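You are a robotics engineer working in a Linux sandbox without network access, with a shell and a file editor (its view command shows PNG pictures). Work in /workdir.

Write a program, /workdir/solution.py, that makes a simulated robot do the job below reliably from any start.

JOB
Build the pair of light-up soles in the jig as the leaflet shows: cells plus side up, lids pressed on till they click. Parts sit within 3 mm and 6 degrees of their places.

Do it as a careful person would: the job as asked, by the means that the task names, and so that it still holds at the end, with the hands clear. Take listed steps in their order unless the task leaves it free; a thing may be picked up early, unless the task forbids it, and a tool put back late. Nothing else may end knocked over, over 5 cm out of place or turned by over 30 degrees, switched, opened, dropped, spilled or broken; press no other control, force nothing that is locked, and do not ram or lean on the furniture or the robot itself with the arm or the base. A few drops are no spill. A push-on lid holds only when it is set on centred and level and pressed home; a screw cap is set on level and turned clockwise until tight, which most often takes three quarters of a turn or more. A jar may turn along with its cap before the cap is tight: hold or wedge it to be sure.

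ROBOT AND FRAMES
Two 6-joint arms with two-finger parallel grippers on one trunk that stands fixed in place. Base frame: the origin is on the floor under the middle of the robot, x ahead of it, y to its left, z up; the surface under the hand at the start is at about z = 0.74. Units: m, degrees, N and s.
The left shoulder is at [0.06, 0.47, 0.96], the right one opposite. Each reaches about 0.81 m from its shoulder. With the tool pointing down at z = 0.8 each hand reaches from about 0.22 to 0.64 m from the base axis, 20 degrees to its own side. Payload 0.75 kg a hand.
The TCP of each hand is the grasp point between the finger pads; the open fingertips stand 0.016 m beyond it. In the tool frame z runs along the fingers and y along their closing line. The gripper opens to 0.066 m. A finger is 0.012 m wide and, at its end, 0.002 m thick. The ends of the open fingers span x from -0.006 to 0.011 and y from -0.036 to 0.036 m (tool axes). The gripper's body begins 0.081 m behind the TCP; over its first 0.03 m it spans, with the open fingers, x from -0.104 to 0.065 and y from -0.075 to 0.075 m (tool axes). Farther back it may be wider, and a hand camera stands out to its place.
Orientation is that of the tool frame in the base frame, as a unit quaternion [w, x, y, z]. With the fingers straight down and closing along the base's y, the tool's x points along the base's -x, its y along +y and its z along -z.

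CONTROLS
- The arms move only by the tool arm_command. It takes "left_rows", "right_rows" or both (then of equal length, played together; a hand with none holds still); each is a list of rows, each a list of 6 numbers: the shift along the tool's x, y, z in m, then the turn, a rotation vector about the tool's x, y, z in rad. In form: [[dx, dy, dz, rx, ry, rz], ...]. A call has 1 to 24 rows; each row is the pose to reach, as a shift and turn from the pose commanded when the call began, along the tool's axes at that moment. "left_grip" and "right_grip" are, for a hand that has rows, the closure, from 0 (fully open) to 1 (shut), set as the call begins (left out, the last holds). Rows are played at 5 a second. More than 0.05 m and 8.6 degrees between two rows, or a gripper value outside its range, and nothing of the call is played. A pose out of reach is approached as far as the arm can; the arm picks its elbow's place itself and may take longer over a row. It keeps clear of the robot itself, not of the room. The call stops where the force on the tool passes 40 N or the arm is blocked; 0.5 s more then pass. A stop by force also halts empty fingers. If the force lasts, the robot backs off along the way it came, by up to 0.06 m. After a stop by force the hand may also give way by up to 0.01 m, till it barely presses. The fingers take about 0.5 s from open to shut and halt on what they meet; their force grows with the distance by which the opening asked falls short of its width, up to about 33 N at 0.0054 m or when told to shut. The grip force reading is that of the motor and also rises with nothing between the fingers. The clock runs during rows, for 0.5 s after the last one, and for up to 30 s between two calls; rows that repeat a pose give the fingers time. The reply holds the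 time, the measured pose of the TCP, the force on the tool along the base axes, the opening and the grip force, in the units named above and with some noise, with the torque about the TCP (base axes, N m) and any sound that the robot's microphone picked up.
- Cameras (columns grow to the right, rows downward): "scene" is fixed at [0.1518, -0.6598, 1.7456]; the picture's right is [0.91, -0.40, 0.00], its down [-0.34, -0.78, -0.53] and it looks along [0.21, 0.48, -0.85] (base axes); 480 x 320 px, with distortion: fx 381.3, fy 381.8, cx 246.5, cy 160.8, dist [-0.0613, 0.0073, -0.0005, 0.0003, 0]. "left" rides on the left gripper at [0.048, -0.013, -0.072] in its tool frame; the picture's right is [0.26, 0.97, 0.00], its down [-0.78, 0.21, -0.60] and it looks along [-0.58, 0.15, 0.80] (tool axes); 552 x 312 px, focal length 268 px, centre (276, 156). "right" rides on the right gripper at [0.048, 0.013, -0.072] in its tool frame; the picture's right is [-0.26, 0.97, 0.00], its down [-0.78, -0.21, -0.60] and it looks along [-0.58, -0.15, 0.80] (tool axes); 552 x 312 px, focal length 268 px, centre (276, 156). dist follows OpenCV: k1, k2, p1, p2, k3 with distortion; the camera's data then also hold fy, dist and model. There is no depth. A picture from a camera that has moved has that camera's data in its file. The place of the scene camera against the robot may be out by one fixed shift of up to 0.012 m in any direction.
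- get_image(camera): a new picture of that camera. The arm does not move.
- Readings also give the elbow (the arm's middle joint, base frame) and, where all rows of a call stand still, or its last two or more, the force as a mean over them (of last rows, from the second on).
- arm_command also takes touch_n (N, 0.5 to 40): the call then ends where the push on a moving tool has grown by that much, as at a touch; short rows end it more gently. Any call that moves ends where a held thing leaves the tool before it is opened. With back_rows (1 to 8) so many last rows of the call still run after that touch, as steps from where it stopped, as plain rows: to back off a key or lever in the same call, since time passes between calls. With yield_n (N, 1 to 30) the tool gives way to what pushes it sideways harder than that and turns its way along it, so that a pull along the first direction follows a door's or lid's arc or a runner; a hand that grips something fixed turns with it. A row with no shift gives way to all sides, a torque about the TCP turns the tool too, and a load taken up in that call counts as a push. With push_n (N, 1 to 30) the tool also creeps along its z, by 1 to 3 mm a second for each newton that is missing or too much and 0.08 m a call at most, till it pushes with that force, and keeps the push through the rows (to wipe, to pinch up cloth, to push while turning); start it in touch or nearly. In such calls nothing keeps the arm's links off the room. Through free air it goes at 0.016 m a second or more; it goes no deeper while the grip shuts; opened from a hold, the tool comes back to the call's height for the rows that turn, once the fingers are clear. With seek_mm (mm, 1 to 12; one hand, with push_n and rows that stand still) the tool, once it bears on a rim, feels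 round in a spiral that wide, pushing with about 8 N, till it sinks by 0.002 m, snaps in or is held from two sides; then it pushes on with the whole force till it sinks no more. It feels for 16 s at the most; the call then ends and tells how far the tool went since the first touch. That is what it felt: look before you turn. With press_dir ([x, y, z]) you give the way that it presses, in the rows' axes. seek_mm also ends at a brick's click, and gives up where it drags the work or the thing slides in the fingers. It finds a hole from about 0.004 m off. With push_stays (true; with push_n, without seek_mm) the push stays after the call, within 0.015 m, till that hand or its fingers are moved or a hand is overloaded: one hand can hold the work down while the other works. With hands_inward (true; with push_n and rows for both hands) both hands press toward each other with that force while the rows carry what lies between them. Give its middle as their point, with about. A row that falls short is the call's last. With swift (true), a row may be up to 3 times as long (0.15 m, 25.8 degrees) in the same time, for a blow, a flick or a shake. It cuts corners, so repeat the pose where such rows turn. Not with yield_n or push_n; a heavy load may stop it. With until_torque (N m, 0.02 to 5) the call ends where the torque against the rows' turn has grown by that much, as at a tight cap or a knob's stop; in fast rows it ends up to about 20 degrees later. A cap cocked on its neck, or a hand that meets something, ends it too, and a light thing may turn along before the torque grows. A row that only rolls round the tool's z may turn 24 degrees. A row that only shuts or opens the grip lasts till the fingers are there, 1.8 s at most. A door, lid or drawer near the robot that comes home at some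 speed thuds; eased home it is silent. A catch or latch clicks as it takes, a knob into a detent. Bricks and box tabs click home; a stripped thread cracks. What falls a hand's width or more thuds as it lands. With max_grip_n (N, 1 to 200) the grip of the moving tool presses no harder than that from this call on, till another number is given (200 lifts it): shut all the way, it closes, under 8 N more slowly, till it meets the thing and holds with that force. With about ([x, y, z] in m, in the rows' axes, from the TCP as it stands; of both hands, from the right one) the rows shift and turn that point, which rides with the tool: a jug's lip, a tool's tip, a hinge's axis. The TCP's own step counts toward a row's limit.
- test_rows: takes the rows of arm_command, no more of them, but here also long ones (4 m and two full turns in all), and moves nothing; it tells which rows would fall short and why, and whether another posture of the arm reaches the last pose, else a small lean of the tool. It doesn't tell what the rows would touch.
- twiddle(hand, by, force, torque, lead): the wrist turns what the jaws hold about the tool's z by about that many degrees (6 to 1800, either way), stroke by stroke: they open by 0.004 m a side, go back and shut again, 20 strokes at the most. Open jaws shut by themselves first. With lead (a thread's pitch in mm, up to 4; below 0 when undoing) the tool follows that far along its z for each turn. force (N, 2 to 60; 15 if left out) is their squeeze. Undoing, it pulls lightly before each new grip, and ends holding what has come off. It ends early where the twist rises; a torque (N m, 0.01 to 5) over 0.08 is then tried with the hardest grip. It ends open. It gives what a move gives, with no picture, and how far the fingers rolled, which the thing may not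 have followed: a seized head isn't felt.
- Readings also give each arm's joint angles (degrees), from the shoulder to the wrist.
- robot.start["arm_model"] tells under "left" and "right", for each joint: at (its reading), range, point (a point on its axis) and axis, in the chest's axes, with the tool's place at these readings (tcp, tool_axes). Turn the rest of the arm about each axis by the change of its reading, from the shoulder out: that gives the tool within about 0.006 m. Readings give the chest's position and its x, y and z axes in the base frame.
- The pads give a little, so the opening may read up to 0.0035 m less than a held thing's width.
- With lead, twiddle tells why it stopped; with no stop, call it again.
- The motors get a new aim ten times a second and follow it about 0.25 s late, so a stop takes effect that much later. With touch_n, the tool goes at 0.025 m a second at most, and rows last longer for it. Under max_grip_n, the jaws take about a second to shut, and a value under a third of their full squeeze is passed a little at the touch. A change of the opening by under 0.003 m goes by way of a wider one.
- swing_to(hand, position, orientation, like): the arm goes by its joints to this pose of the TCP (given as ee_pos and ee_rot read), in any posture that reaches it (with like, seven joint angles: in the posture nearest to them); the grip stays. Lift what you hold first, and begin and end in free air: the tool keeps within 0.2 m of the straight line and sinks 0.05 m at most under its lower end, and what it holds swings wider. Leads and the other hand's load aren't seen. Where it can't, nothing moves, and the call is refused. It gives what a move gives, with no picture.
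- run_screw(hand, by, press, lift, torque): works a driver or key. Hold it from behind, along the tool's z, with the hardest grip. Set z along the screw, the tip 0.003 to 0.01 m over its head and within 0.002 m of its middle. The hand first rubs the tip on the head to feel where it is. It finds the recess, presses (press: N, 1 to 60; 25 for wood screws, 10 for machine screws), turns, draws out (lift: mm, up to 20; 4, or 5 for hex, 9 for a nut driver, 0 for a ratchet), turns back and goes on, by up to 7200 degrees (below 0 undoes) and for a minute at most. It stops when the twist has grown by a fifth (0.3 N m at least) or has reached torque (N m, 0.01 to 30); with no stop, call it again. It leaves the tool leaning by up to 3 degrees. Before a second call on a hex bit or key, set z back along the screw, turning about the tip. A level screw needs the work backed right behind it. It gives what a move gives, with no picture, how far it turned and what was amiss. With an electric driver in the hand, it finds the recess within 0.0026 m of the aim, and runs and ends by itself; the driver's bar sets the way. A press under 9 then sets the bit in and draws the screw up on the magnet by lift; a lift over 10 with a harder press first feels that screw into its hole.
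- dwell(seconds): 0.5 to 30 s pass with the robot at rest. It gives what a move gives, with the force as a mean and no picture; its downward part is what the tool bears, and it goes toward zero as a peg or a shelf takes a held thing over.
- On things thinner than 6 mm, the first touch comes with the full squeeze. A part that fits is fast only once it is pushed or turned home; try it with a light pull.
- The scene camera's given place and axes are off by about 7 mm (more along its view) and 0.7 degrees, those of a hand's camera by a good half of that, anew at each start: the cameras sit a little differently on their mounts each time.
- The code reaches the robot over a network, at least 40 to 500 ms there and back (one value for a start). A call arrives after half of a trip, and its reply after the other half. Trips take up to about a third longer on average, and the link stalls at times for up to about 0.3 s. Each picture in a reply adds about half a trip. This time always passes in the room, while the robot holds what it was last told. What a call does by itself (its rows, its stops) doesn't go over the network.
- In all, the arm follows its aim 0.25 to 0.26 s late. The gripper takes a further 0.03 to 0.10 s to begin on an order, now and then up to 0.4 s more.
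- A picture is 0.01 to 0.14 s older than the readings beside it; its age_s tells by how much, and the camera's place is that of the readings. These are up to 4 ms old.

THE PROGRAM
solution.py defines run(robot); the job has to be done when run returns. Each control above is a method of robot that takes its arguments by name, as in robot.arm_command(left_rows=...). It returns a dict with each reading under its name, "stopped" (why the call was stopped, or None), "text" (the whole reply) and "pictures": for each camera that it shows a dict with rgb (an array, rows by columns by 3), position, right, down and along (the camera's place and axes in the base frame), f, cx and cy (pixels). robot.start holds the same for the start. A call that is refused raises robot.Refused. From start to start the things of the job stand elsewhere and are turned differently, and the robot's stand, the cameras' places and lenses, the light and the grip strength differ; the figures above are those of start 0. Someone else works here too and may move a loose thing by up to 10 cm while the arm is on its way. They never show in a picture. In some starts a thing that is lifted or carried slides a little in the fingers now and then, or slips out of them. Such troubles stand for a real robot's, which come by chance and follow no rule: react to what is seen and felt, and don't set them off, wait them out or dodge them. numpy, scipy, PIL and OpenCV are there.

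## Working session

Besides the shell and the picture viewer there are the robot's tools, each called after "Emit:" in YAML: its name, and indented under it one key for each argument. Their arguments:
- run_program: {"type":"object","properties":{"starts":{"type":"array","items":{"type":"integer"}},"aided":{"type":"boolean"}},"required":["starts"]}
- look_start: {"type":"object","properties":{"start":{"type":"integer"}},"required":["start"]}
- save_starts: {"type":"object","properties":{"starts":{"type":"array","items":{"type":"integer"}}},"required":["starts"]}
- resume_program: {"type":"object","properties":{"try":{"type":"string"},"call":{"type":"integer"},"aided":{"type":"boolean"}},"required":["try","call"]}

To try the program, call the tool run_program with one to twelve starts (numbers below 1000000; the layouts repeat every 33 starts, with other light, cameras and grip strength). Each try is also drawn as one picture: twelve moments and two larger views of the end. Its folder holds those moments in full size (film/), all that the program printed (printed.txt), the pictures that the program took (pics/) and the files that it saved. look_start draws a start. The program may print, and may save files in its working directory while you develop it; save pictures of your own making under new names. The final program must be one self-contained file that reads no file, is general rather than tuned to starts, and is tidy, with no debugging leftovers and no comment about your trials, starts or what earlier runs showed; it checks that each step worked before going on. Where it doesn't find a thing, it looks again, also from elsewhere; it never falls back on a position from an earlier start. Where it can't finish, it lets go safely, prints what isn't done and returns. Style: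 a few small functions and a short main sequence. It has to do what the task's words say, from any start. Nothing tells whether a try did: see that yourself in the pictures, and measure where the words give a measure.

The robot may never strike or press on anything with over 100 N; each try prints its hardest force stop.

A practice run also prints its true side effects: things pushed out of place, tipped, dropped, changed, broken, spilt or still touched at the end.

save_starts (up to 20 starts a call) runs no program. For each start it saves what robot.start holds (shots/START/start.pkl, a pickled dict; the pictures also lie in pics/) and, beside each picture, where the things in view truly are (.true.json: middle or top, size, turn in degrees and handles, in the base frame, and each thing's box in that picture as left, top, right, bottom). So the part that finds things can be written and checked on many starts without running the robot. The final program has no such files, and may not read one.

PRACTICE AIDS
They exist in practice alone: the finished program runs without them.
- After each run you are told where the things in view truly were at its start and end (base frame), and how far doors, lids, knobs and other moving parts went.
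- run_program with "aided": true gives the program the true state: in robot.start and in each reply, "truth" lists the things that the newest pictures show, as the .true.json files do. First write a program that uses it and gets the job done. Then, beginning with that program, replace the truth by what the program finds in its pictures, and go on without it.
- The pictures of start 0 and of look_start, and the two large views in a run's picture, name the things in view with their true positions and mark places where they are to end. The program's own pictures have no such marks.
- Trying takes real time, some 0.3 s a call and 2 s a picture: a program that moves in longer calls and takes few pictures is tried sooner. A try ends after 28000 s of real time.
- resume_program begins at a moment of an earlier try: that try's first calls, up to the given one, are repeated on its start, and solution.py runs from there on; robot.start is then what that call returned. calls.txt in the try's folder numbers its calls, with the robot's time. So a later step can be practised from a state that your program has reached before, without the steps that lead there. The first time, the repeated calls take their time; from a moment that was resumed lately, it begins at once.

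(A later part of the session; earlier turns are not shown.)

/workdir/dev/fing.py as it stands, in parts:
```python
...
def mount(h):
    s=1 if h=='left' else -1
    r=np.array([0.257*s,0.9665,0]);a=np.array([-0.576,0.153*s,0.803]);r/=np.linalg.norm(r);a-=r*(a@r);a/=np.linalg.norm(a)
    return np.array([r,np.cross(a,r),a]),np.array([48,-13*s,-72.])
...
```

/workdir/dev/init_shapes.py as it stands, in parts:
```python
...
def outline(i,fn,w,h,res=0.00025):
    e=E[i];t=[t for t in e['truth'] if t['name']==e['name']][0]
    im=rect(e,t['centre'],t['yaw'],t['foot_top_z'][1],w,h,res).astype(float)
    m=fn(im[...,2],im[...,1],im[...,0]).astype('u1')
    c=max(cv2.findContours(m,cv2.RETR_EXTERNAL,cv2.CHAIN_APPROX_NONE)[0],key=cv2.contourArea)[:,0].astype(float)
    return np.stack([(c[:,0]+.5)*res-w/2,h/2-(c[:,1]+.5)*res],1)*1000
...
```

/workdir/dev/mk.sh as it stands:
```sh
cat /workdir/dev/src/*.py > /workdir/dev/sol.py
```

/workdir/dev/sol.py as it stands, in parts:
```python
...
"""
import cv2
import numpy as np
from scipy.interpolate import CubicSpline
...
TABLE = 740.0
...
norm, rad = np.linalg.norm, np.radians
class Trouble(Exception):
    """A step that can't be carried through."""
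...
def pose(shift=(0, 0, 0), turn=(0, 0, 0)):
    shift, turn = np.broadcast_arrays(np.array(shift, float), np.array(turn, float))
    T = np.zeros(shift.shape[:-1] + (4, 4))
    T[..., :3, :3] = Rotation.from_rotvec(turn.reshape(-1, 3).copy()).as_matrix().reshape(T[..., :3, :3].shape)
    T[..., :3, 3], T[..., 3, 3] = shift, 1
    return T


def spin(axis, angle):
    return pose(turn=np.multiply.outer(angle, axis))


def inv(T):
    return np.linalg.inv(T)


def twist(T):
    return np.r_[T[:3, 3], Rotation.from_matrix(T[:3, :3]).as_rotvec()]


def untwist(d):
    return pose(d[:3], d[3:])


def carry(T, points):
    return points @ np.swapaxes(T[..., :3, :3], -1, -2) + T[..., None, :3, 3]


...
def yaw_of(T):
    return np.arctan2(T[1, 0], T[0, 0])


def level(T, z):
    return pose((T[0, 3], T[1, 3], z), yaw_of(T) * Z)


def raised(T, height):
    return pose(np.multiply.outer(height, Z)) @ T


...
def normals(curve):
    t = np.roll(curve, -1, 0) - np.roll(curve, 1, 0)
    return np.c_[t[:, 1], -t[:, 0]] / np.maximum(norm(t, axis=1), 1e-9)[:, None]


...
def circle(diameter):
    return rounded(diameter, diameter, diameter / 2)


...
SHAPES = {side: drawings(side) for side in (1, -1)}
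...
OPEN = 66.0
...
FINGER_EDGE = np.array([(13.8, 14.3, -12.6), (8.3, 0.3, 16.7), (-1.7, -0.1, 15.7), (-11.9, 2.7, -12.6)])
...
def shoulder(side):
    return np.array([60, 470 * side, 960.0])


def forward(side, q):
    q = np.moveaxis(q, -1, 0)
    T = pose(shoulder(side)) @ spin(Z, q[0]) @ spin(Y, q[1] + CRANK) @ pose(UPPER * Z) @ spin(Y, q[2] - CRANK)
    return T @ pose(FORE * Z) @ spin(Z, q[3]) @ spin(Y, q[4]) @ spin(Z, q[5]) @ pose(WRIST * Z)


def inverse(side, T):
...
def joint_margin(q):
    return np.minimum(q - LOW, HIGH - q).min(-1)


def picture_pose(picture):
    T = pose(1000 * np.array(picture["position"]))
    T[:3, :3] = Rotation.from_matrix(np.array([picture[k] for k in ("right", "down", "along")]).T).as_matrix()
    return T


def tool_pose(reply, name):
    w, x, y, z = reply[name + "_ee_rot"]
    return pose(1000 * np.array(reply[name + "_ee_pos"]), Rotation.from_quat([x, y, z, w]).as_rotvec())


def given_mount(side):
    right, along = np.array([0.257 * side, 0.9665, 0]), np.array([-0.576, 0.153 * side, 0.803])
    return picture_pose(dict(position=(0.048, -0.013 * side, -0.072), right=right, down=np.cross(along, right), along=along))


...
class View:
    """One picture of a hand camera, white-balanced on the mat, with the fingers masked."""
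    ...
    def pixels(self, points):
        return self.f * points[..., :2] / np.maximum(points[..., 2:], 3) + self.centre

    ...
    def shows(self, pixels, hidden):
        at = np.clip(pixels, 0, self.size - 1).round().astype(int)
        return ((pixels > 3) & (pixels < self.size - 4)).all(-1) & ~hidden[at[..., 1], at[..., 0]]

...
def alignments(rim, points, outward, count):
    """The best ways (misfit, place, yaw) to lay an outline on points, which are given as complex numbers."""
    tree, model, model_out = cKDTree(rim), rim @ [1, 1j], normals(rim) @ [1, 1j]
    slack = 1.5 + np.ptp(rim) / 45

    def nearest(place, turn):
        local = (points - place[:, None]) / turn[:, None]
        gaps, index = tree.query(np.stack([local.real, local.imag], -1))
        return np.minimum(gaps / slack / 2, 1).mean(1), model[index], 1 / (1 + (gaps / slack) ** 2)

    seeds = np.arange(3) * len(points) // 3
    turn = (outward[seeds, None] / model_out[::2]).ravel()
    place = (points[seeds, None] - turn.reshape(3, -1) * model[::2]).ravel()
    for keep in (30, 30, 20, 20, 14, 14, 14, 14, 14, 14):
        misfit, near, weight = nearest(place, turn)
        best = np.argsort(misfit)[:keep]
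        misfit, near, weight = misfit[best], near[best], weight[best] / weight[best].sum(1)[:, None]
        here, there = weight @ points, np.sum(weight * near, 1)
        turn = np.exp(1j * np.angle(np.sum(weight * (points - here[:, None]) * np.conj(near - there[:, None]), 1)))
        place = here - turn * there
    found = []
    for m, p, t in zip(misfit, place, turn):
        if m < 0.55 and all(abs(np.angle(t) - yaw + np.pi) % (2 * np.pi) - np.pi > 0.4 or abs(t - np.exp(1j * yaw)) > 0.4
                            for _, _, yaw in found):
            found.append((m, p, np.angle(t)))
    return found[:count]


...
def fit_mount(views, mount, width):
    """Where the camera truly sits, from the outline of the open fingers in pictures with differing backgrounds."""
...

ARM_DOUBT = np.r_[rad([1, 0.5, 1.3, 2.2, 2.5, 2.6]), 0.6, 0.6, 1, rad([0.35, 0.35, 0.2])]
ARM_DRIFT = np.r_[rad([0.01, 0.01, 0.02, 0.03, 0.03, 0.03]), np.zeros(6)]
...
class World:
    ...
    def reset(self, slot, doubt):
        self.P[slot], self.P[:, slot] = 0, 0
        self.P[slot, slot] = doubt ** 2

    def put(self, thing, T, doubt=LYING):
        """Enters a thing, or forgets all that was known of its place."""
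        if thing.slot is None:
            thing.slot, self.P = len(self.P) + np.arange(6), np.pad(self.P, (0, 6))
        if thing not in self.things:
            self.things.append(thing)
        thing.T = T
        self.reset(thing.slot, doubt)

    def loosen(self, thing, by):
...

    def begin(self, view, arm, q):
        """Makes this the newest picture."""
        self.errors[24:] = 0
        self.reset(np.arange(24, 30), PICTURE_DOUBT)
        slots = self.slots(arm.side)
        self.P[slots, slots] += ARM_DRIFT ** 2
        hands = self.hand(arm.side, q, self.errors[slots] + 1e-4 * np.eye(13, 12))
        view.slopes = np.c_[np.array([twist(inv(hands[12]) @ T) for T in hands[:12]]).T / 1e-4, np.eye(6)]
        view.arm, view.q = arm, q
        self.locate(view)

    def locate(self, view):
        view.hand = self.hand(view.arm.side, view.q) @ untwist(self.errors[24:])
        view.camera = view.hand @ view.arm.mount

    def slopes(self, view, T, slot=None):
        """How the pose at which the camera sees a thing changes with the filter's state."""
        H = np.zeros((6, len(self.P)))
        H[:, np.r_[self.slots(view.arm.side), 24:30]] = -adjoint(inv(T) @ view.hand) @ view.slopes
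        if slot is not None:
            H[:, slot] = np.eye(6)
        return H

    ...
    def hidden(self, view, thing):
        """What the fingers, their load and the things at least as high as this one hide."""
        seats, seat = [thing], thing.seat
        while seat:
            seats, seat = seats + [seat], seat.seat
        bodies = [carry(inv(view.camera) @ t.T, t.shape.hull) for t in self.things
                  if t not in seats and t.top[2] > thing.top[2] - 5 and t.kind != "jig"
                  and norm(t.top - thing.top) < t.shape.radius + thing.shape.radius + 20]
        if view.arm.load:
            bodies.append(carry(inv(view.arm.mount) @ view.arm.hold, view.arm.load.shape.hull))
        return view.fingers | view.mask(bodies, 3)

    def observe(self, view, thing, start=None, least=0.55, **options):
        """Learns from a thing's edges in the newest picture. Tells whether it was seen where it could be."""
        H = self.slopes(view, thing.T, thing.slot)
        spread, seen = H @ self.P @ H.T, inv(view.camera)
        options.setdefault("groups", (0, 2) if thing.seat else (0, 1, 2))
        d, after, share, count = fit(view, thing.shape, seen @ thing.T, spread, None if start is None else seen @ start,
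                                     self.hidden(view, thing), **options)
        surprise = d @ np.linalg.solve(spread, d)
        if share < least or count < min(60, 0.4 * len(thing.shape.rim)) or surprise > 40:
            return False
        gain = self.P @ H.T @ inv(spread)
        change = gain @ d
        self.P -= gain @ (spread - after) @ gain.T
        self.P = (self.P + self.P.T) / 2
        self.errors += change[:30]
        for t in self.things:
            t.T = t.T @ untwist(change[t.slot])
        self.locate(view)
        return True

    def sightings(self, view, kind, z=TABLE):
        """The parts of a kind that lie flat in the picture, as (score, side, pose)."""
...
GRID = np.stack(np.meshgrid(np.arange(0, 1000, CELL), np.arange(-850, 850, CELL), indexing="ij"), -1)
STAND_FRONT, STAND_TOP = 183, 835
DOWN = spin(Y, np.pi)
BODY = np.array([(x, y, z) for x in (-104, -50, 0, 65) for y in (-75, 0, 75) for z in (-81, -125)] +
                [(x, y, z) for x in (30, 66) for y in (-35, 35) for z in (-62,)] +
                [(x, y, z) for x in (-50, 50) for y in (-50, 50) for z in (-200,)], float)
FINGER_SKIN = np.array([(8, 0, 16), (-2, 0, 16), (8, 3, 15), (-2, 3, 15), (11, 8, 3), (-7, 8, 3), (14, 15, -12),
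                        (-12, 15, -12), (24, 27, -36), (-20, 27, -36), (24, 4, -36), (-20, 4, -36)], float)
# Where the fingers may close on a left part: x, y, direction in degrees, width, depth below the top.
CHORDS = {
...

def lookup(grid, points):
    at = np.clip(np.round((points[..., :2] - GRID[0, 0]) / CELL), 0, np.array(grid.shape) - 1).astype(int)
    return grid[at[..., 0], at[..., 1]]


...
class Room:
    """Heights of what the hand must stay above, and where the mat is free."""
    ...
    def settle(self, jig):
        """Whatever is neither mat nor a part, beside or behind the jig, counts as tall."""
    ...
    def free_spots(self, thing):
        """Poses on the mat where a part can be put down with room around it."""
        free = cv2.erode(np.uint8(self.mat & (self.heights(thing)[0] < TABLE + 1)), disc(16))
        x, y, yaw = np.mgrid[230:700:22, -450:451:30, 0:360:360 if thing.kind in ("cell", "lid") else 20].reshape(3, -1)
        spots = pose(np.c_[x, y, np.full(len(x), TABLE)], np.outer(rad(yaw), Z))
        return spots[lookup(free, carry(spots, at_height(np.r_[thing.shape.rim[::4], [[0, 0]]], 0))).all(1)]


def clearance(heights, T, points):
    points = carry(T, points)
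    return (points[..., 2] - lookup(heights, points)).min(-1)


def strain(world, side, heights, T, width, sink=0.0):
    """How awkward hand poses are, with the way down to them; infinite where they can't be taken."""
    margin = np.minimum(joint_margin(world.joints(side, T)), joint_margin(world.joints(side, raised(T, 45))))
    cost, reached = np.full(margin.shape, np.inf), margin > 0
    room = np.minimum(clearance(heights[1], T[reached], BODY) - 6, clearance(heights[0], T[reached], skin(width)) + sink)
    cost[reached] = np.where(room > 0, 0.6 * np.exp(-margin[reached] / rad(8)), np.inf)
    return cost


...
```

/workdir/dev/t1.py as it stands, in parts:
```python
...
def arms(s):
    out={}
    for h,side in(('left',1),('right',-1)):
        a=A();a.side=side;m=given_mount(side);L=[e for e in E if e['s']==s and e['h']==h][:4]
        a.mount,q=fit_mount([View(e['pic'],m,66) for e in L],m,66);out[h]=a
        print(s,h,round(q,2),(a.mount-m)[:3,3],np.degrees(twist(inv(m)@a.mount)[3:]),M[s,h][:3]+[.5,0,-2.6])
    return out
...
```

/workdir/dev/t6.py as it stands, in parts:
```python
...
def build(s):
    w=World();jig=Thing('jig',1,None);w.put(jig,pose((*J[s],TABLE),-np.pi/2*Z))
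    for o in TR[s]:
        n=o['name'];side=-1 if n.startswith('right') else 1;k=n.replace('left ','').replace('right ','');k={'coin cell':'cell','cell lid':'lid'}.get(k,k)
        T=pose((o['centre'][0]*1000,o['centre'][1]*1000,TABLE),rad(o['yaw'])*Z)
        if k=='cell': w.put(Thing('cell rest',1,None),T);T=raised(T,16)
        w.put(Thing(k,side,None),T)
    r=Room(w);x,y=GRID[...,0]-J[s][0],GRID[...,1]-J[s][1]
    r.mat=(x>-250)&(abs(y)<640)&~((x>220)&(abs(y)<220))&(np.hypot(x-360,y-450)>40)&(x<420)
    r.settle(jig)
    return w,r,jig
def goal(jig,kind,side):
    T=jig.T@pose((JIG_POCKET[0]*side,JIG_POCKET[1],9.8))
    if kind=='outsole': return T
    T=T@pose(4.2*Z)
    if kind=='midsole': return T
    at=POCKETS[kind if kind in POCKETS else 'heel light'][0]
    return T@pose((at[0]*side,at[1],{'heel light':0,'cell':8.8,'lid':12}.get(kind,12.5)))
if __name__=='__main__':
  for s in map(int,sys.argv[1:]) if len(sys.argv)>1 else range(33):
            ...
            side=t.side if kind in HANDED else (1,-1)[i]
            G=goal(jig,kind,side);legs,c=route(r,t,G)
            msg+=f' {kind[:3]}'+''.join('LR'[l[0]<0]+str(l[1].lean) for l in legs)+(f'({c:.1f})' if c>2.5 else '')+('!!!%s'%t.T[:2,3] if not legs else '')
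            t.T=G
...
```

```bash
cd /workdir && python3 - <<'EOF'
import re
p='dev/src/c_world.py';s=open(p).read()
a=s.index('ARM_DOUBT =');b=s.index('    def put(')
s=s[:a]+'''# An arm's errors: the joints' offsets, the tool's, and a part that holds only near one pose.
LOCAL_DOUBT = np.r_[0.4, 0.4, 0.4, rad([0.1, 0.1, 0.1])]
ARM_DOUBT = np.r_[rad([1, 0.5, 1.3, 2.2, 2.5, 2.6]), 0.6, 0.6, 1, rad([0.35, 0.35, 0.2]), LOCAL_DOUBT]
ARM_DRIFT = np.r_[rad([0.01, 0.01, 0.02, 0.03, 0.03, 0.03]), np.zeros(6)]
LYING = np.r_[40, 40, 0.15, 0.002, 0.002, 0.5]
TURNS = {"shank": (0, 180), "heel light": (0, 180)} | dict.fromkeys(("cell", "cell rest", "lid"), range(0, 360, 10))


class Thing:
    def __init__(self, kind, side):
        self.kind, self.side, self.T = kind, side, None
        self.slot, self.seat, self.score = None, None, 0.0

    @property
    def shape(self):
        return SHAPES[self.side][self.kind]

    @property
    def top(self):
        return (self.T @ pose(self.shape.height * Z))[:3, 3]

    def alike(self, T):
        """The poses in which the part looks the same as in T."""
        return T @ spin(Z, rad(np.array(TURNS.get(self.kind, (0,)), float)))

    def nearest(self, T):
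        return max(self.alike(T), key=lambda M: M[:3, 0] @ self.T[:3, 0])


class World:
    """A Kalman filter over the arms' reading errors and the things' poses."""

    def __init__(self):
        self.errors = np.zeros(36)
        self.P = np.diag(np.r_[ARM_DOUBT, ARM_DOUBT] ** 2)
        self.things, self.last = [], {1: np.zeros(6), -1: np.zeros(6)}

    @staticmethod
    def slots(side):
        return np.arange(18) + (0 if side > 0 else 18)

    def hand(self, side, q, errors=None):
        e = self.errors[self.slots(side)] if errors is None else errors
        return forward(side, q + e[..., :6]) @ pose(e[..., 6:9] + e[..., 12:15], e[..., 9:12] + e[..., 15:])

    def joints(self, side, T):
        e = self.errors[self.slots(side)]
        return inverse(side, T @ inv(untwist(e[6:12] + e[12:]))) - e[:6]

    def all(self, kind):
        return [t for t in self.things if t.kind == kind]

'''+s[b:]
s=s.replace("        self.reset(thing.slot, doubt)\n","        self.P[thing.slot], self.P[:, thing.slot] = 0, 0\n        self.P[thing.slot, thing.slot] = doubt ** 2\n")
a=s.index('    def begin(');b=s.index('    def slopes(')
s=s[:a]+'''    def begin(self, view, arm, q):
        """Makes this the newest picture."""
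        slots = self.slots(arm.side)
        kept = np.ones(len(self.P))
        kept[slots[12:]] = 0.8 * np.exp(-norm(q - self.last[arm.side]) / rad(15))
        self.errors *= kept[:36]
        self.P *= np.outer(kept, kept)
        self.P[slots, slots] += np.r_[ARM_DRIFT ** 2, (1 - kept[slots[12:]] ** 2) * LOCAL_DOUBT ** 2]
        hands = self.hand(arm.side, q, self.errors[slots] + 1e-4 * np.eye(19, 18))
        view.slopes = np.array([twist(inv(hands[-1]) @ T) for T in hands[:-1]]).T / 1e-4
        view.arm, view.q, self.last[arm.side] = arm, q, q
        self.locate(view)

    def locate(self, view):
        view.hand = self.hand(view.arm.side, view.q)
        view.camera = view.hand @ view.arm.mount

'''+s[b:]
s=s.replace("H[:, np.r_[self.slots(view.arm.side), 24:30]]","H[:, self.slots(view.arm.side)]").replace("change[:30]","change[:36]")
s=s.replace("if t not in seats and t.top[2]","if t not in seats and t is not view.arm.load and t.top[2]")
s+='''
    def notice(self, view, kind):
        """Enters the loose parts of a kind that the picture shows. Returns them."""
        seen = []
        for score, side, T in list(self.sightings(view, kind)):
            others = self.all("cell rest") * (kind == "shank") + self.all("jig") * (kind != "jig")
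            if any(cv2.pointPolygonTest(np.float32(t.shape.rim), (inv(t.T) @ T)[:2, 3], True) > -5 for t in others):
                continue
            near = [t for t in self.all(kind) if not t.seat and t not in seen and t is not view.arm.load
                    and norm(t.T[:2, 3] - T[:2, 3]) < 20 + t.shape.radius]
            thing = min(near, key=lambda t: norm(t.T[:2, 3] - T[:2, 3])) if near else Thing(kind, side)
            T = thing.nearest(T) if near else T
            if not (near and side == thing.side and self.observe(view, thing, T, reaches=(3, 2))):
                if score < thing.score - 0.15:
                    continue
                thing.side, thing.score = side, score
                self.put(thing, level(T, TABLE))
                self.observe(view, thing, T, reaches=(3, 2))
            thing.score = max(thing.score, score)
            seen.append(thing)
        return seen
'''
open(p,'w').write(s)

p='dev/src/b_see.py';s=open(p).read()
s=s.replace('''        if m < 0.55 and all(abs(np.angle(t) - yaw + np.pi) % (2 * np.pi) - np.pi > 0.4 or abs(t - np.exp(1j * yaw)) > 0.4
                            for _, _, yaw in found):''','''        if m < 0.55 and all(abs(t - np.exp(1j * yaw)) > 0.4 for _, _, yaw in found):''')
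open(p,'w').write(s)
p='dev/src/a_base.py';s=open(p).read()
s=s.replace('import cv2\n','from collections import namedtuple\nfrom functools import cache\n\nimport cv2\n')
open(p,'w').write(s)

p='dev/src/d_plan.py';s=open(p).read()
a=s.index('# Where the fingers may close');b=s.index('def lookup(')
s=s[:a]+'''# How far below a part's top the fingertips go.
DEPTHS = {"outsole": 7.5, "midsole": 6.5, "toe cushion": 5, "ball cushion": 5, "shank": 3, "heel light": 6,
          "cell": 2.4, "lid": 3.8}
Grasp = namedtuple("Grasp", "T width opening cost")
Leg = namedtuple("Leg", "side grasp target last")


def chords(kind, side):
    """Lines along which the fingers can close on a part: (cost, middle, span), with points as complex numbers."""
    shape = SHAPES[side][kind]
    edge = np.isin(shape.group, (0, 2) if "sole" in kind else (0,))
    points, outward = shape.points[edge, :2] @ [1, 1j], shape.normals[edge, :2] @ [1, 1j]
    i, j = np.triu_indices(len(points), 1)
    span, middle = points[i] - points[j], (points[i] + points[j]) / 2
    slant = np.maximum(abs(np.angle(outward[i] / span)), abs(np.angle(-outward[j] / span)))
    wall = abs(span) < 13
    outer = (shape.group[edge][i] == 0) & (shape.group[edge][j] == 0)
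    cost = (slant / rad(14)) ** 2 + (abs(middle) / 0.8 / shape.radius) ** 2 + 0.8 * wall + (abs(span) - 61).clip(0) / 3
    found = []
    for k in sorted(np.flatnonzero((slant < rad(13)) & (wall | outer) & (abs(span) < OPEN - 3)), key=cost.__getitem__):
        if all(abs(middle[k] - m) > 22 or abs(np.sin(np.angle(span[k] / s))) > 0.24 for _, m, s in found):
            found.append((cost[k], middle[k], span[k]))
    return found


@cache
def grasps(kind, side):
    """Poses of the hand in a part's frame, leaning about the line along which the fingers close, as one Grasp of arrays."""
    found = []
    for cost, middle, span in chords(kind, side):
        depth = 4.3 if kind == "midsole" and abs(span) < 13 else DEPTHS[kind]
        for flip, lean in np.mgrid[0:181:180, -42:43:6].reshape(2, -1).T:
            turn = spin(Z, np.angle(span) + rad(flip - 90)) @ spin(Y, rad(lean)) @ DOWN
            corners = carry(turn, FINGER_EDGE[1:3] * [1, 0, 1])
            share = np.clip(0.5 + (lean - 6) / 50, 0.15, 0.85)
            touch = np.r_[(corners[0] + share * (corners[1] - corners[0]))[:2], corners[:, 2].min()]
            T = pose(np.array([middle.real, middle.imag, SHAPES[side][kind].height - depth]) - touch) @ turn
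            found.append((T, abs(span), min(OPEN, abs(span) + 14), cost + ((lean - 6) / 22) ** 2))
    return Grasp(*map(np.array, zip(*found)))


def skin(width):
    half = FINGER_SKIN + np.multiply.outer(width, Y / 2)[..., None, :]
    return np.concatenate([half, half * [1, -1, 1]], -2)


'''+s[b:]
a=s.index('def strain(')
s=s[:a]+'''def strain(world, side, heights, T, width, sink=1.5):
    """How awkward hand poses are, with the way down to them; infinite where they can't be taken.

    The fingers may lie up to `sink` too low, for a part that drops the last of its way.
    """
    margin = np.minimum(joint_margin(world.joints(side, T)), joint_margin(world.joints(side, raised(T, 45))))
    cost, reached = np.full(margin.shape, np.inf), margin > 0
    low = -clearance(heights[0], T[reached], skin(np.broadcast_to(width, margin.shape)[reached]))
    free = (clearance(heights[1], T[reached], BODY) > 6) & (low < sink)
    cost[reached] = np.where(free, 0.8 * np.exp(-margin[reached] / rad(8)) + low.clip(0) / 8, np.inf)
    return cost


def route(room, thing, goal):
    """The cheapest way to get a part to its goal: one leg, or two with a stop on the mat between them."""
    world, heights, options = room.world, room.heights(thing), grasps(thing.kind, thing.side)
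    goals, count = thing.alike(goal), len(options.cost)
    sink = DEPTHS[thing.kind] + 8 * (thing.kind in ("cell", "heel light"))
    starts = np.concatenate([options.cost + strain(world, side, heights, thing.T @ options.T, options.opening)
                             for side in (1, -1)])
    ends = np.hstack([options.cost + strain(world, side, heights, goals[:, None] @ options.T, options.width + 4, sink)
                      for side in (1, -1)])

    def leg(k, spot=None):
        target = goals[ends[:, k].argmin()] if spot is None else spot
        return Leg(1 if k < count else -1, Grasp(*(field[k % count] for field in options)), target, spot is None)

    def at_spots(costs):
        best = [k for half in (0, count) for k in half + np.argsort(costs[half:half + count])[:12]]
        table = np.array([costs[k] + 0.5 * strain(world, l.side, heights, spots @ l.grasp.T, l.grasp.opening)
                          if costs[k] < np.inf else np.full(len(spots), np.inf) for k, l in zip(best, map(leg, best))])
        return table.min(0), np.array(best)[table.argmin(0)]

    direct = 0.3 * starts + ends.min(0)
    if direct.min() > 2.5:
        spots = room.free_spots(thing)
        (first, givers), (second, takers) = at_spots(0.4 * starts), at_spots(1.3 * ends.min(0))
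        costs = 1.2 + first + second + norm(spots[:, :2, 3] - goal[:2, 3], axis=1) / 2000
        if costs.min(initial=np.inf) < direct.min():
            i = costs.argmin()
            return [leg(givers[i], spots[i]), leg(takers[i])]
    return [leg(direct.argmin())] if direct.min() < np.inf else []
'''
s=s.replace("STAND_FRONT, STAND_TOP = 183, 835","STAND_FRONT, STAND_TOP = 178, 835")
open(p,'w').write(s)
p='dev/t6.py';s=open(p).read()
s=s.replace("Thing('jig',1,None)","Thing('jig',1)").replace("Thing('cell rest',1,None)","Thing('cell rest',1)").replace("w.put(Thing(k,side,None),T)","if 'leaf' not in k: w.put(Thing(k,side),T)")
s=s.replace("legs,c=route(r,t,G)","legs=route(r,t,G)").replace("''.join('LR'[l[0]<0]+str(l[1].lean) for l in legs)+(f'({c:.1f})' if c>2.5 else '')","''.join('LR'[l.side<0]+(f'{lean(l.grasp):.0f}w{l.grasp.width:.0f}' if l.grasp.cost>1.2 else '') for l in legs)")
s=s.replace("if __name__","def lean(g): return np.degrees(np.arcsin(g.T[2,0]))\nif __name__")
open(p,'w').write(s)
EOF
sh dev/mk.sh; python3 - <<'EOF'
import sys;sys.path.insert(0,'dev')
from sol import *
for k in DEPTHS:
    c=chords(k,1);print(k,len(c),[(round(float(a),1),round(m.real),round(m.imag),round(abs(s)),round(np.degrees(np.angle(s)))%180) for a,m,s in c][:22 if k not in('cell','lid') else 2])
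EOF
python3 dev/t6.py
```

```text
outsole 31 [(0.6, -1, -36, 62, 3), (0.7, 0, -59, 61, 0), (1.0, 30, -5, 3, 172), (1.0, -34, -5, 3, 9), (1.1, 35, 19, 3, 169), (1.1, 29, -29, 3, 1), (1.1, -31, -28, 3, 5), (1.1, -37, 19, 3, 4), (1.3, 37, 43, 3, 1), (1.3, -37, 44, 3, 172), (1.4, -29, -53, 3, 3), (1.4, 29, -53, 3, 179), (1.7, 34, 65, 3, 16), (1.7, -30, 68, 3, 157), (1.9, -26, -77, 3, 19), (1.9, 26, -77, 3, 162), (2.0, 28, 79, 3, 31), (2.0, -22, 81, 3, 142), (2.1, -22, -86, 3, 38), (2.1, 22, -86, 3, 143), (2.1, -16, 88, 3, 128), (2.2, 20, 89, 3, 47)]
midsole 22 [(0.2, -1, -24, 56, 3), (0.4, 0, -48, 54, 3), (0.5, -2, -1, 61, 0), (0.9, -6, 11, 7, 105), (1.1, -31, 17, 8, 10), (1.1, 5, -37, 6, 94), (1.2, 30, 28, 8, 177), (1.2, -10, 47, 9, 100), (1.3, 22, -44, 10, 5), (1.3, 12, 52, 9, 100), (1.5, -21, -55, 11, 1), (1.5, -31, 37, 8, 168), (1.5, 0, -71, 51, 0), (1.7, -25, 65, 7, 154), (1.8, 27, 69, 7, 21), (2.0, 22, -52, 11, 169), (2.1, -12, 84, 7, 127), (2.2, 17, 85, 7, 49), (2.2, 0, 90, 7, 101), (2.4, -18, -79, 9, 40), (2.4, 10, 89, 7, 74), (2.7, 19, -78, 8, 156)]
toe cushion 4 [(0.0, 3, 2, 30, 104), (0.1, -2, -5, 49, 25), (0.8, 1, 2, 31, 90), (0.8, -5, -1, 48, 41)]
ball cushion 4 [(0.0, 0, 0, 52, 172), (0.0, 0, 0, 26, 104), (0.3, 0, 0, 60, 34), (0.5, 0, 4, 53, 7)]
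shank 6 [(0.0, 0, 0, 40, 90), (0.0, 0, 0, 16, 3), (0.3, 0, 0, 41, 106), (0.3, 0, 0, 41, 74), (1.7, 0, 15, 16, 167), (1.8, 0, -16, 16, 168)]
heel light 4 [(0.0, 1, 0, 37, 90), (0.0, 0, 1, 31, 0), (0.0, 0, 0, 45, 128), (0.0, 0, 0, 45, 52)]
cell 9 [(0.0, 0, 0, 20, 30), (0.0, 0, 0, 20, 153)]
lid 10 [(0.0, 0, 0, 25, 2), (0.0, 0, 0, 25, 92)]
0 (385, -25)  outL outR midL midR balL balR toeL-12w48R toeR shaL shaRR heeL heeR celL celR lidL lidR 5
1 (435, 125)  outL outL midL midRL balL balR30w26 toeL toeL shaL shaRL heeL heeL celL celR lidL lidR 4
2 (435, -75)  outL outR midLR midR balR balR toeLR toeR shaL shaR heeL heeR celL lidL lidR 4
3 (535, 175)  outL outL30w3L midL midRL bal!!![719. 276.] balL toeL-18w49 toeRL shaL shaRL heeL heeL celL celR36w20L lidL lidRL 6
4 (435, -75)  outL outR midLR midR balL balR-30w26R toeR toeR shaR shaR heeL heeR celL lidL lidR 3
5 (435, 125)  outL12w3 outR12w3 midL midL24w7 balL balRL toeL toeL shaL shaRL heeL heeR celL celR lidL lidR 5
6 (485, 75)  outL outRR midL midRR42w9 balL balL-18w60 toeL toeRL shaL shaR-18w41 heeL heeR celL celR lidL lidR 5
7 (485, 75)  outL outR midL midRL balL balR toeLL toeL shaL shaR-18w41 heeL heeR celL celR lidL lidR 6
8 (485, 25)  outL outR midL midR30w6 balR toeL-18w30R30w30 toeL shaL shaR heeL heeR celL celR lid!!![665.  75.] lidR 5
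9 (435, 25)  outL outR midL12w7L midR18w6 balR balRL toeL toeL shaL shaR heeL heeR celL celR lidL lidR 3
10 (535, 25)  outL outR24w3 midL30w54 midRL balL balR toe!!![363.  24.] toeRL36w30 shaL shaR-18w41 heeL heeR celL42w20 celR lidL lidR 5
11 (435, 25)  outL outR midL midR18w6 balL balR toeL toeRL shaL shaR heeL heeR celR lidR 3
12 (485, 75)  outL outR midL midRL balL balL-18w60 toeL toeRL shaL shaL heeL heeR celL celR lidL lidR 2
13 (485, -25)  outLL outR midL30w6 midR balL balR toeLR toeR36w49 shaRL heeL heeR celL celR lidL lidR 6
14 (435, 25)  outL outR midL24w7R midR balL balR toeLR toeL shaL shaR heeL heeR celR lidL lidR36w25R 4
15 (435, -75)  outL outR midLR midR balR balR toeLR toeRR shaR shaR heeL heeR celR lidL lidR 4
16 (485, -25)  outL outR midLR midR balL balR toeR toeR36w49 shaL shaR heeL36w31 heeR celL celR lidL lidR 4
17 (435, 25)  outL outR midL midR12w8L balL balR toeLR toeRL shaL shaR heeL heeR celL celR lidL lidR 6
18 (435, 25)  outL outR midL midR balL bal!!![615. -54.] toeL toeL shaL shaR heeL heeR celL celR lidL lidR 2
19 (485, 25)  outL24w3L outR midL midRL balL balR toeL36w49 toeR42w31L shaL shaR heeL heeR celL celR lidL lidR 3
20 (435, 75)  outL outL18w3L midL midRL balL balR toeL toeL shaL heeL heeR celL celR lidL lidR 3
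21 (435, -25)  outL outR midL18w6 midR balL balR toeLR toeR shaL shaR heeL heeR celR lidL lidR 2
22 (485, 175)  outL outL midL midRL balL bal!!![671. 140.] toeL toeRL shaL shaRL heeL heeR-36w31L celRL lidL lidR 6
23 (485, -25)  outL outR midL30w6 midR balL balR toeLR toeL30w30 shaL shaR heeL heeR celL celR lidL lidR 3
24 (435, 75)  outL outR midL midRL balL balR toeLL toeRL shaL shaR heeL heeR celL celR lidL lidR 5
25 (485, 75)  outL outR midL midRR42w9 balL balR30w26 toeL toeL shaL shaL heeL heeR celRL lidL lidR 2
26 (435, -25)  outL outR midL18w6 midR balL balR toeR toeRL shaL shaR heeL heeR celR lidL 3
27 (485, -25)  outL outR midLR midR balL balR toeLR toeLL30w30 shaL shaR-18w41 heeL heeR celL celR lidL lidR 4
28 (435, 125)  outL outR12w3 midL midRL balL balL toeL toeRL shaL shaL heeL heeR celRL lidL lidR 3
29 (435, 75)  outL outR midL midRR36w6 balL balR toeL toeRL shaL shaR heeL heeR celL celR lidL 3
30 (435, 25)  outL outR midL midR balL balR toeL shaL heeL heeR celR lidL lidR 1
31 (485, 75)  outL outR30w3R midL midRR42w9 balRL balR30w26 toeL toeRL shaL shaL heeL heeR celL celR lidL lidR 4
32 (485, -25)  outL outR midL30w6 midR balL balR toeLR toeRL30w30 shaL shaR heeL heeR celL celR lidL lidR 4
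```

```bash
cd /workdir && cat > dev/src/e_arm.py <<'EOF'


# ---------------------------------------------------------------- moving an arm

# A joint comes to rest this far past its command under the arm's weight, and this far short of it by friction.
SAG, FRICTION = rad([0, 0.45, -0.1, 0, 0.1, 0]), rad([0.05, 0.9, 0.45, 0.45, 0.5, 0.25])
CRUISE = TABLE + 70


def lead(change):
    return FRICTION * np.tanh(change / rad(0.3)) - SAG


def between(q0, q1, step):
    """Even steps of the joints, none of which takes the hand farther than a row may."""
    T = forward(1, np.linspace(q0, q1, 13))
    moves = np.array([twist(inv(a) @ b) for a, b in zip(T, T[1:])])
    count = 12 * max(norm(moves[:, :3], axis=1).max() / step, norm(moves[:, 3:], axis=1).max() / 0.13)
    return list(np.linspace(q0, q1, int(count) + 2)[1:])


class Arm:
    def __init__(self, robot, room, side):
        self.robot, self.room, self.world, self.side = robot, room, room.world, side
        self.name = "left" if side > 0 else "right"
        self.mount, self.load, self.hold = given_mount(side), None, None
        self.read(robot.start)
        self.aim, self.bias = self.q, np.zeros(6)
        self.home = pose((320, 470 * side, 930)) @ DOWN

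    def read(self, reply):
        self.q = inverse(self.side, tool_pose(reply, self.name))
        self.width = 1000 * reply[self.name + "_gripper_width"]

    @property
    def T(self):
        return self.world.hand(self.side, self.q)

    def play(self, stops, width=None, **options):
        """Sends the joints through these stops, the fingers going to `width` first. Returns the last reply."""
        path = [q for a, b in zip([self.aim] + stops, stops) for q in between(a, b, 32 if self.load else 46)]
        if width is not None:
            options[self.name + "_grip"] = float(1 - np.clip(width / OPEN, 0, 1))
        while path:
            rows = np.array([twist(T) for T in inv(forward(self.side, self.aim)) @ forward(self.side, np.array(path[:24]))])
            count = np.argmax(np.r_[norm(rows[:, 3:], axis=1), 9] > 1.6)
            options[self.name + "_rows"] = (rows[:count] * np.r_[[0.001] * 3, 1, 1, 1]).tolist()
            reply = self.robot.arm_command(**options)
            self.read(reply)
            self.aim, path = path[count - 1], path[count:]
            if reply["stopped"] or "short" in reply["text"]:
                self.aim = self.q
                break
        return reply

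    def grip(self, width):
        self.play([self.aim] * 3, width)

    def glide(self, T, learn=True, **options):
        """Goes a short straight way, ever more slowly, making up for the joints' lag."""
        goal = self.world.joints(self.side, T)
        change, length = goal - self.q, norm(T[:3, 3] - self.T[:3, 3]) + 0.1
        left = [length]
        while left[-1] > 0:
            left.append(max(0, left[-1] - np.clip(left[-1] / 3.5, 1.2, 14)))
        reply = self.play([goal - change * s / length + lead(change) + self.bias for s in left[1:] + [0, 0]], **options)
        if learn and not reply["stopped"]:
            self.bias = np.clip(self.bias + 0.6 * (goal - self.q), -rad(2.5), rad(2.5))
        return reply

    def rise(self, height):
        """Goes straight up, the first bit slowly."""
        goals = self.world.joints(self.side, raised(self.T, np.minimum([2, 6, 14, 30, height, height], height)))
        self.play(list(goals + lead(goals[-1] - self.q) + self.bias))

    def lowest(self):
        """Points of the fingers and their load, in the hand's frame."""
        return np.vstack([skin(self.width)] + ([carry(self.hold, self.load.shape.hull)] if self.load else []))

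    def travel(self, T, width=None):
        """Goes to a pose in free air, over everything that is known."""
        heights, points = self.room.heights(self.load)[1], self.lowest()
        climb = CRUISE - 10 - carry(self.T, points)[:, 2].min()
        if climb > 8:
            self.rise(climb + 10)
        ends = np.array([self.T, T])
        above = [list(self.world.joints(self.side, raised(ends, height))) for height in (40, 90)]
        inward = [self.world.joints(self.side, pose((x - 1) * (ends[:, :3, 3] - shoulder(self.side)) * [1, 1, 0] + 60 * Z) @ ends)
                  for x in (0.85, 0.6)]
        goal, home = self.world.joints(self.side, np.array([T, self.home]))

        def room_along(stops):
            path = np.array([q for a, b in zip([self.q] + stops, stops) for q in between(a, b, 25)])
            hands = self.world.hand(self.side, path)
            room = np.minimum(clearance(heights, hands, points), clearance(heights, hands, BODY))
            return min(room[:-1].min(initial=22), 22) - 100 * (joint_margin(path).min() < -0.02)

        ways = [[]] + above + [list(way) for way in inward] + [[above[0][0], home, above[0][1]]]
        stops = max((way + [goal] for way in ways), key=room_along)
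        stops[-1] = goal + lead(goal - ([self.q] + stops)[-2]) + self.bias
        self.play(stops + stops[-1:], width)
        if norm(self.T[:3, 3] - T[:3, 3]) > 40:
            raise Trouble(f"the {self.name} arm can't get where it must")

    def picture(self):
        picture = self.robot.get_image(camera=self.name)["pictures"][self.name]
        self.q = inverse(self.side, picture_pose(picture) @ inv(given_mount(self.side)))
        return picture, self.q

    def view(self, picture, q):
        view = View(picture, self.mount, self.width)
        self.world.begin(view, self, q)
        return view

    def look(self):
        return self.view(*self.picture())

    def viewpoint(self, point, distance, unlike=None):
        """The handiest pose that shows a point from about above, and how awkward it is."""
        heading = np.arctan2(*(point - shoulder(self.side))[1::-1])
        aside, lean, roll = rad(np.mgrid[-30:31:30, -24:49:12, 0:360:30].reshape(3, -1))
        turns = spin(Z, heading + aside) @ spin(Y, -lean) @ DOWN @ spin(Z, roll)
        aimed = self.mount[:3] @ np.r_[0, -0.15 * distance, distance, 1]
        T = pose(point - turns[:, :3, :3] @ aimed) @ turns
        sight = (point - (T @ self.mount)[:, :3, 3]) / distance
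        costs = strain(self.world, self.side, self.room.heights(), T, OPEN, -40) + 3 * np.sum(sight[:, :2] ** 2, 1)
        costs += 0.25 * norm(self.world.joints(self.side, T) - self.q, axis=1)
        if unlike is not None:
            costs += 2 * np.exp(-(norm(sight - (point - unlike.camera[:3, 3]) / distance, axis=1) / 0.4) ** 2)
        return T[costs.argmin()], costs.min()
EOF
cat > dev/src/f_job.py <<'EOF'


# ---------------------------------------------------------------- finding the parts

ORDER = ("outsole", "midsole", "ball cushion", "toe cushion", "shank", "heel light", "cell", "lid")
SOUGHT = ("jig", "cell rest", "outsole", "midsole", "ball cushion", "toe cushion", "shank", "heel light", "lid")
SURVEY = [(310, 500), (300, 270), (290, 50), (450, 30), (470, 270), (480, 510), (650, 500), (650, 280), (620, 80)]


class Job:
    def __init__(self, robot):
        self.world = World()
        self.room = Room(self.world)
        self.arms = {side: Arm(robot, self.room, side) for side in (1, -1)}
        self.busy = None

    @property
    def jig(self):
        return max(self.world.all("jig"), key=lambda t: t.score)

    def use(self, side):
        """Gives the bench to one arm."""
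        if self.busy not in (None, self.arms[side]):
            self.busy.travel(self.busy.home)
        self.busy = self.arms[side]
        return self.busy

    def scan(self, view):
        seen = [thing for kind in SOUGHT for thing in self.world.notice(view, kind)]
        self.room.note(view)
        return seen

    def survey(self):
        for arm in sorted(self.arms.values(), key=lambda arm: -arm.side * arm.T[1, 3]):
            arm.travel(arm.home, OPEN)
        for side in (1, -1):
            arm, shots = self.use(side), []
            for x, y in SURVEY:
                T, cost = arm.viewpoint(np.array([x, y * side, TABLE]), 300)
                if cost < np.inf:
                    arm.travel(T)
                    shots.append(arm.picture())
            arm.mount, quality = fit_mount([View(p, arm.mount, OPEN) for p, _ in shots], arm.mount, OPEN)
            for shot in shots[3:] + shots[2::-1]:
                self.scan(arm.view(*shot))
        self.room.settle(self.jig)
EOF
cat > dev/devlib.py <<'EOF'
"""Development wrapper: logging, overlays, checkpoints."""
import sys,pickle,time,os,gzip
sys.path.insert(0,'/workdir/dev')
import sol
from sol import *
np.set_printoptions(precision=1,suppress=True,linewidth=200)
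cv2.setNumThreads(1)
LOG=None
def log(*a,show=False):
    global LOG
    if LOG is None: LOG=open('log.txt','a')
    s=' '.join(f'{x:.2f}' if isinstance(x,float) else str(x) for x in a)
    LOG.write(f'[{R.n} {R.t:.0f}] '+s+'\n');LOG.flush()
    if show: print(s)
class R:
    n=0;t=0;truth={};pic=0;last=None
    def __init__(s,robot): s.r=robot;s.start=robot.start;s.Refused=robot.Refused;s.note(robot.start)
    def note(s,o):
        R.t=o.get('time',R.t) or R.t
        if o.get('truth'): R.truth=o['truth']
    def __getattr__(s,k):
        def f(**a):
            o=getattr(s.r,k)(**a);R.n+=1;s.note(o)
            if k!='get_image':
                odd=[l for l in o['text'].split('\n') if l and not l.startswith(('time','left_','right_','chest'))]
                if o['stopped'] or odd: log('REPLY',o['stopped'],odd)
            return o
        return f
def draw(v,shape,M,im,col):
    P=carry(M,shape.points[shape.group!=1][::2]);P=P[P[:,2]>20]
    for p in v.pixels(P)*2+0.5:
        if abs(p).max()<3000: cv2.circle(im,tuple((p*16).astype(int)),11,col,-1,cv2.LINE_AA,4)
def flush():
    if R.last is None: return
    v,w,n,load,hold=R.last;R.last=None
    im=cv2.resize(np.uint8(v.rgb.clip(0,255))[...,::-1],None,fx=2,fy=2,interpolation=cv2.INTER_CUBIC)
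    for t in w.things:
        if t is not v.arm.load: draw(v,t.shape,inv(v.camera)@t.T,im,(0,255,0) if t in getattr(v,'seen',[]) else (255,0,255))
    if v.arm.load: draw(v,v.arm.load.shape,inv(v.arm.mount)@v.arm.hold,im,(0,255,255))
    im=im[::-1,::-1].copy();cv2.putText(im,str(n),(5,25),0,.9,(0,255,255),2)
    os.makedirs('ov',exist_ok=True);cv2.imwrite(f'ov/{n}.jpg',im,[1,88])
def wrap(cls,name,after=None,before=None):
    f=getattr(cls,name)
    def g(s,*a,**k):
        if before: before(s,*a,**k)
        o=f(s,*a,**k)
        if after: after(o,s,*a,**k)
        return o
    setattr(cls,name,g)
def _begin(o,w,v,arm,q): R.last=(v,w,v.n,arm.load,arm.hold)
_pic=Arm.picture
def picture(s):
    flush();p,q=_pic(s);p['n']=R.n;return p,q
Arm.picture=picture
wrap(View,'__init__',lambda o,v,p,*a:setattr(v,'n',p.get('n',0)))
wrap(World,'begin',_begin,lambda *a:flush())
wrap(Arm,'play',before=lambda *a,**k:flush())
def _obs(o,w,v,t,*a,**k):
    if o: v.seen=getattr(v,'seen',[])+[t]
wrap(World,'observe',_obs)
def deg(d): return np.r_[d[:3],np.degrees(d[3:])]
def werr(A,B): return np.r_[A[:3,3]-B[:3,3],np.degrees(twist(A@inv(B))[3:])]
wrap(Arm,'glide',lambda o,a,T,*x,**k:log('glide',T[:3,3],'err',werr(a.T,T)))
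wrap(Arm,'travel',lambda o,a,T,*x,**k:log('travel',a.name,T[:3,3],'err',werr(a.T,T)))
def truth_of(t):
    c=[o for o in R.truth if {'lid':'cell lid','cell':'coin cell'}.get(t.kind,t.kind) in o['name']]
    if not c: return None
    o=min(c,key=lambda o:norm(np.array(o['centre'][:2])*1000-t.T[:2,3]));return (np.array(o['centre'])*1000,o['yaw'],o['tilt'],np.array(o['foot_top_z'])*1000-740)
def save(job,name):
    r=job.arms[1].robot
    for a in job.arms.values(): a.robot=None
    pickle.dump((job,R.n),gzip.open(f'{name}.pkl.gz','wb',1));log('SAVED',name)
    for a in job.arms.values(): a.robot=r
def restore(path,robot=None):
    job,R.n=pickle.load(gzip.open(path,'rb'))
    for a in job.arms.values(): a.robot=robot
    return job
EOF
cat > dev/ov.py <<'EOF'
import sys,cv2,numpy as np,glob,os
# ov.py RUN cols scale n1 n2 ... (or a-b)
d=glob.glob(f'/workdir/runs/{sys.argv[1]}')[0];cols=int(sys.argv[2]);sc=float(sys.argv[3]);have=sorted(int(os.path.basename(f)[:-4]) for f in glob.glob(d+'/ov/*.jpg'));N=[]
for a in sys.argv[4:]:
    lo,hi=(a.split('-')*2)[:2];N+=[n for n in have if int(lo)<=n<=int(hi)]
L=[cv2.resize(cv2.imread(f'{d}/ov/{n}.jpg'),None,fx=sc,fy=sc,interpolation=cv2.INTER_AREA) for n in N];print(N)
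while len(L)%cols:L.append(L[0]*0)
cv2.imwrite('/workdir/v/a.png',np.vstack([np.hstack(L[i:i+cols]) for i in range(0,len(L),cols)]))
EOF
cat > solution.py <<'EOF'
import sys; sys.path.insert(0,'/workdir/dev')
from devlib import *
def run(robot):
    job=Job(R(robot));job.survey();flush()
    for t in job.world.things: log(t.kind,t.side,t.T[:3,3],np.degrees(yaw_of(t.T)),t.score,np.sqrt(np.diag(job.world.P)[t.slot[:2]]))
    save(job,'survey')
    arm=job.use(1)
    for z,l in((800,-30),(900,-10)):
        arm.travel(pose((300,250,z))@spin(Z,np.pi*0.9)@spin(Y,rad(l))@DOWN);arm.look()
    flush()
EOF
sh dev/mk.sh; python3 -c "
import sys;sys.path.insert(0,'dev')
from devlib import *
import pickle
class F:
    start=pickle.load(open('shots/0/start.pkl','rb'))
j=Job(F());a=j.arms[1]
for x,y in SURVEY:
    t=time.time();T,c=a.viewpoint(np.array([x,y,TABLE]),300);a.q=inverse(1,T);print(T[:3,3],(T@a.mount)[:3,2]*10,c,np.degrees(a.q),time.time()-t)
for z,l in((800,-30),(900,-10)): print(np.degrees(inverse(1,pose((300,250,z))@spin(Z,np.pi*0.9)@spin(Y,rad(l))@DOWN)))
"
```

```text
[322.2 479.6 955.4] [ 0.7  2.4 -9.7] 0.5283591301041013 [ 10.1  -0.2 114.3 -10.6  87.6 -24.3] 0.013573884963989258
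[293.5 247.1 955.4] [ 2.2  1.2 -9.7] 0.3235111204458221 [-37.   10.4 100.5 -10.7  90.8 -25.3] 0.0071527957916259766
[262.5  95.3 950.1] [ 2.6 -3.4 -9.1] 0.475220045386336 [-59.   22.6  80.6  -5.6  87.4   3.1] 0.006985187530517578
[426.5  22.9 955.3] [ 1.1  2.3 -9.7] 0.5964278390935824 [ -46.4   32.4   66.   -14.2   61.7 -113.4] 0.006608009338378906
[491.  281.1 955.4] [-2.4  0.8 -9.7] 0.2916812673876601 [ -17.5   12.4   97.6  -18.7   52.3 -132.3] 0.006745338439941406
[492.1 530.5 955.4] [-2.5 -0.6 -9.7] 0.21091461375695134 [  14.7    6.4  105.8  -19.5   50.4 -130.5] 0.0066258907318115234
[562.8 517.1 937.6] [ 2.6  0.4 -9.6] 0.8182402635715389 [ 17.2  15.2 107.7 -62.2  35.9 -59.9] 0.0062639713287353516
[570.6 236.2 936.8] [ 2.5  3.6 -9. ] 1.0719324153510117 [ -26.4   22.3   90.6    9.5   31.8 -135. ] 0.007417917251586914
[571.1  84.2 951. ] [ 0.9  1.2 -9.9] 0.39940190335158277 [ -37.5   36.9   63.     2.3   44.1 -153.8] 0.00899362564086914
[-36.8  31.3 103.8  -9.7  73.8 166.3]
[-40.2   7.7 112.9  -4.   68.7 159.6]
```

Emit:
run_program:
  starts: [0]
  aided: true

```text
start 0: the program ran to its end; ended at 104 s after 51 calls; force stops 0; side effects: none; picture: runs/012_start0/film.png
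truly, at the start (base frame, m): left outsole middle [0.465, 0.182, 0.747], turned -90.0 degrees; left midsole middle [0.501, -0.494, 0.749], turned -65.0 degrees; left ball cushion middle [0.269, 0.222, 0.744], turned -178.0 degrees; left toe cushion middle [0.273, -0.359, 0.744], turned 76.0 degrees; shank middle [0.317, 0.162, 0.744], turned 167.0 degrees; heel light middle [0.594, 0.402, 0.748], turned -67.0 degrees; coin cell middle [0.404, 0.41, 0.758], turned -89.0 degrees; right outsole middle [0.402, -0.23, 0.747], turned 101.0 degrees; right midsole middle [0.511, 0.298, 0.749], turned -84.0 degrees; right ball cushion middle [0.253, -0.224, 0.744], turned 128.0 degrees; right toe cushion middle [0.195, 0.112, 0.744], turned -46.0 degrees; shank middle [0.196, -0.287, 0.744], turned 109.0 degrees; heel light middle [0.363, -0.333, 0.748], turned -26.0 degrees; coin cell middle [0.568, -0.368, 0.758], turned -127.0 degrees; cell lid middle [0.279, 0.414, 0.745], turned -20.0 degrees; cell lid middle [0.571, -0.095, 0.745], turned -63.0 degrees
truly, at the end (base frame, m): left outsole middle [0.465, 0.182, 0.747], turned -90.0 degrees; left midsole middle [0.501, -0.494, 0.749], turned -65.0 degrees; left ball cushion middle [0.269, 0.222, 0.744], turned -178.0 degrees; left toe cushion middle [0.273, -0.359, 0.744], turned 76.0 degrees; shank middle [0.317, 0.162, 0.744], turned 167.0 degrees; heel light middle [0.594, 0.402, 0.748], turned -67.0 degrees; right outsole middle [0.402, -0.23, 0.747], turned 101.0 degrees; right midsole middle [0.511, 0.298, 0.749], turned -84.0 degrees; right ball cushion middle [0.253, -0.224, 0.744], turned 128.0 degrees; right toe cushion middle [0.195, 0.112, 0.744], turned -46.0 degrees; heel light middle [0.363, -0.333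, 0.748], turned -26.0 degrees; coin cell middle [0.568, -0.368, 0.758], turned -127.0 degrees; cell lid middle [0.279, 0.414, 0.745], turned -20.0 degrees; cell lid middle [0.571, -0.095, 0.745], turned -63.0 degrees; cell rest middle [0.404, 0.41, 0.748], turned -89.0 degrees; cell rest middle [0.568, -0.368, 0.748], turned -127.0 degrees
```

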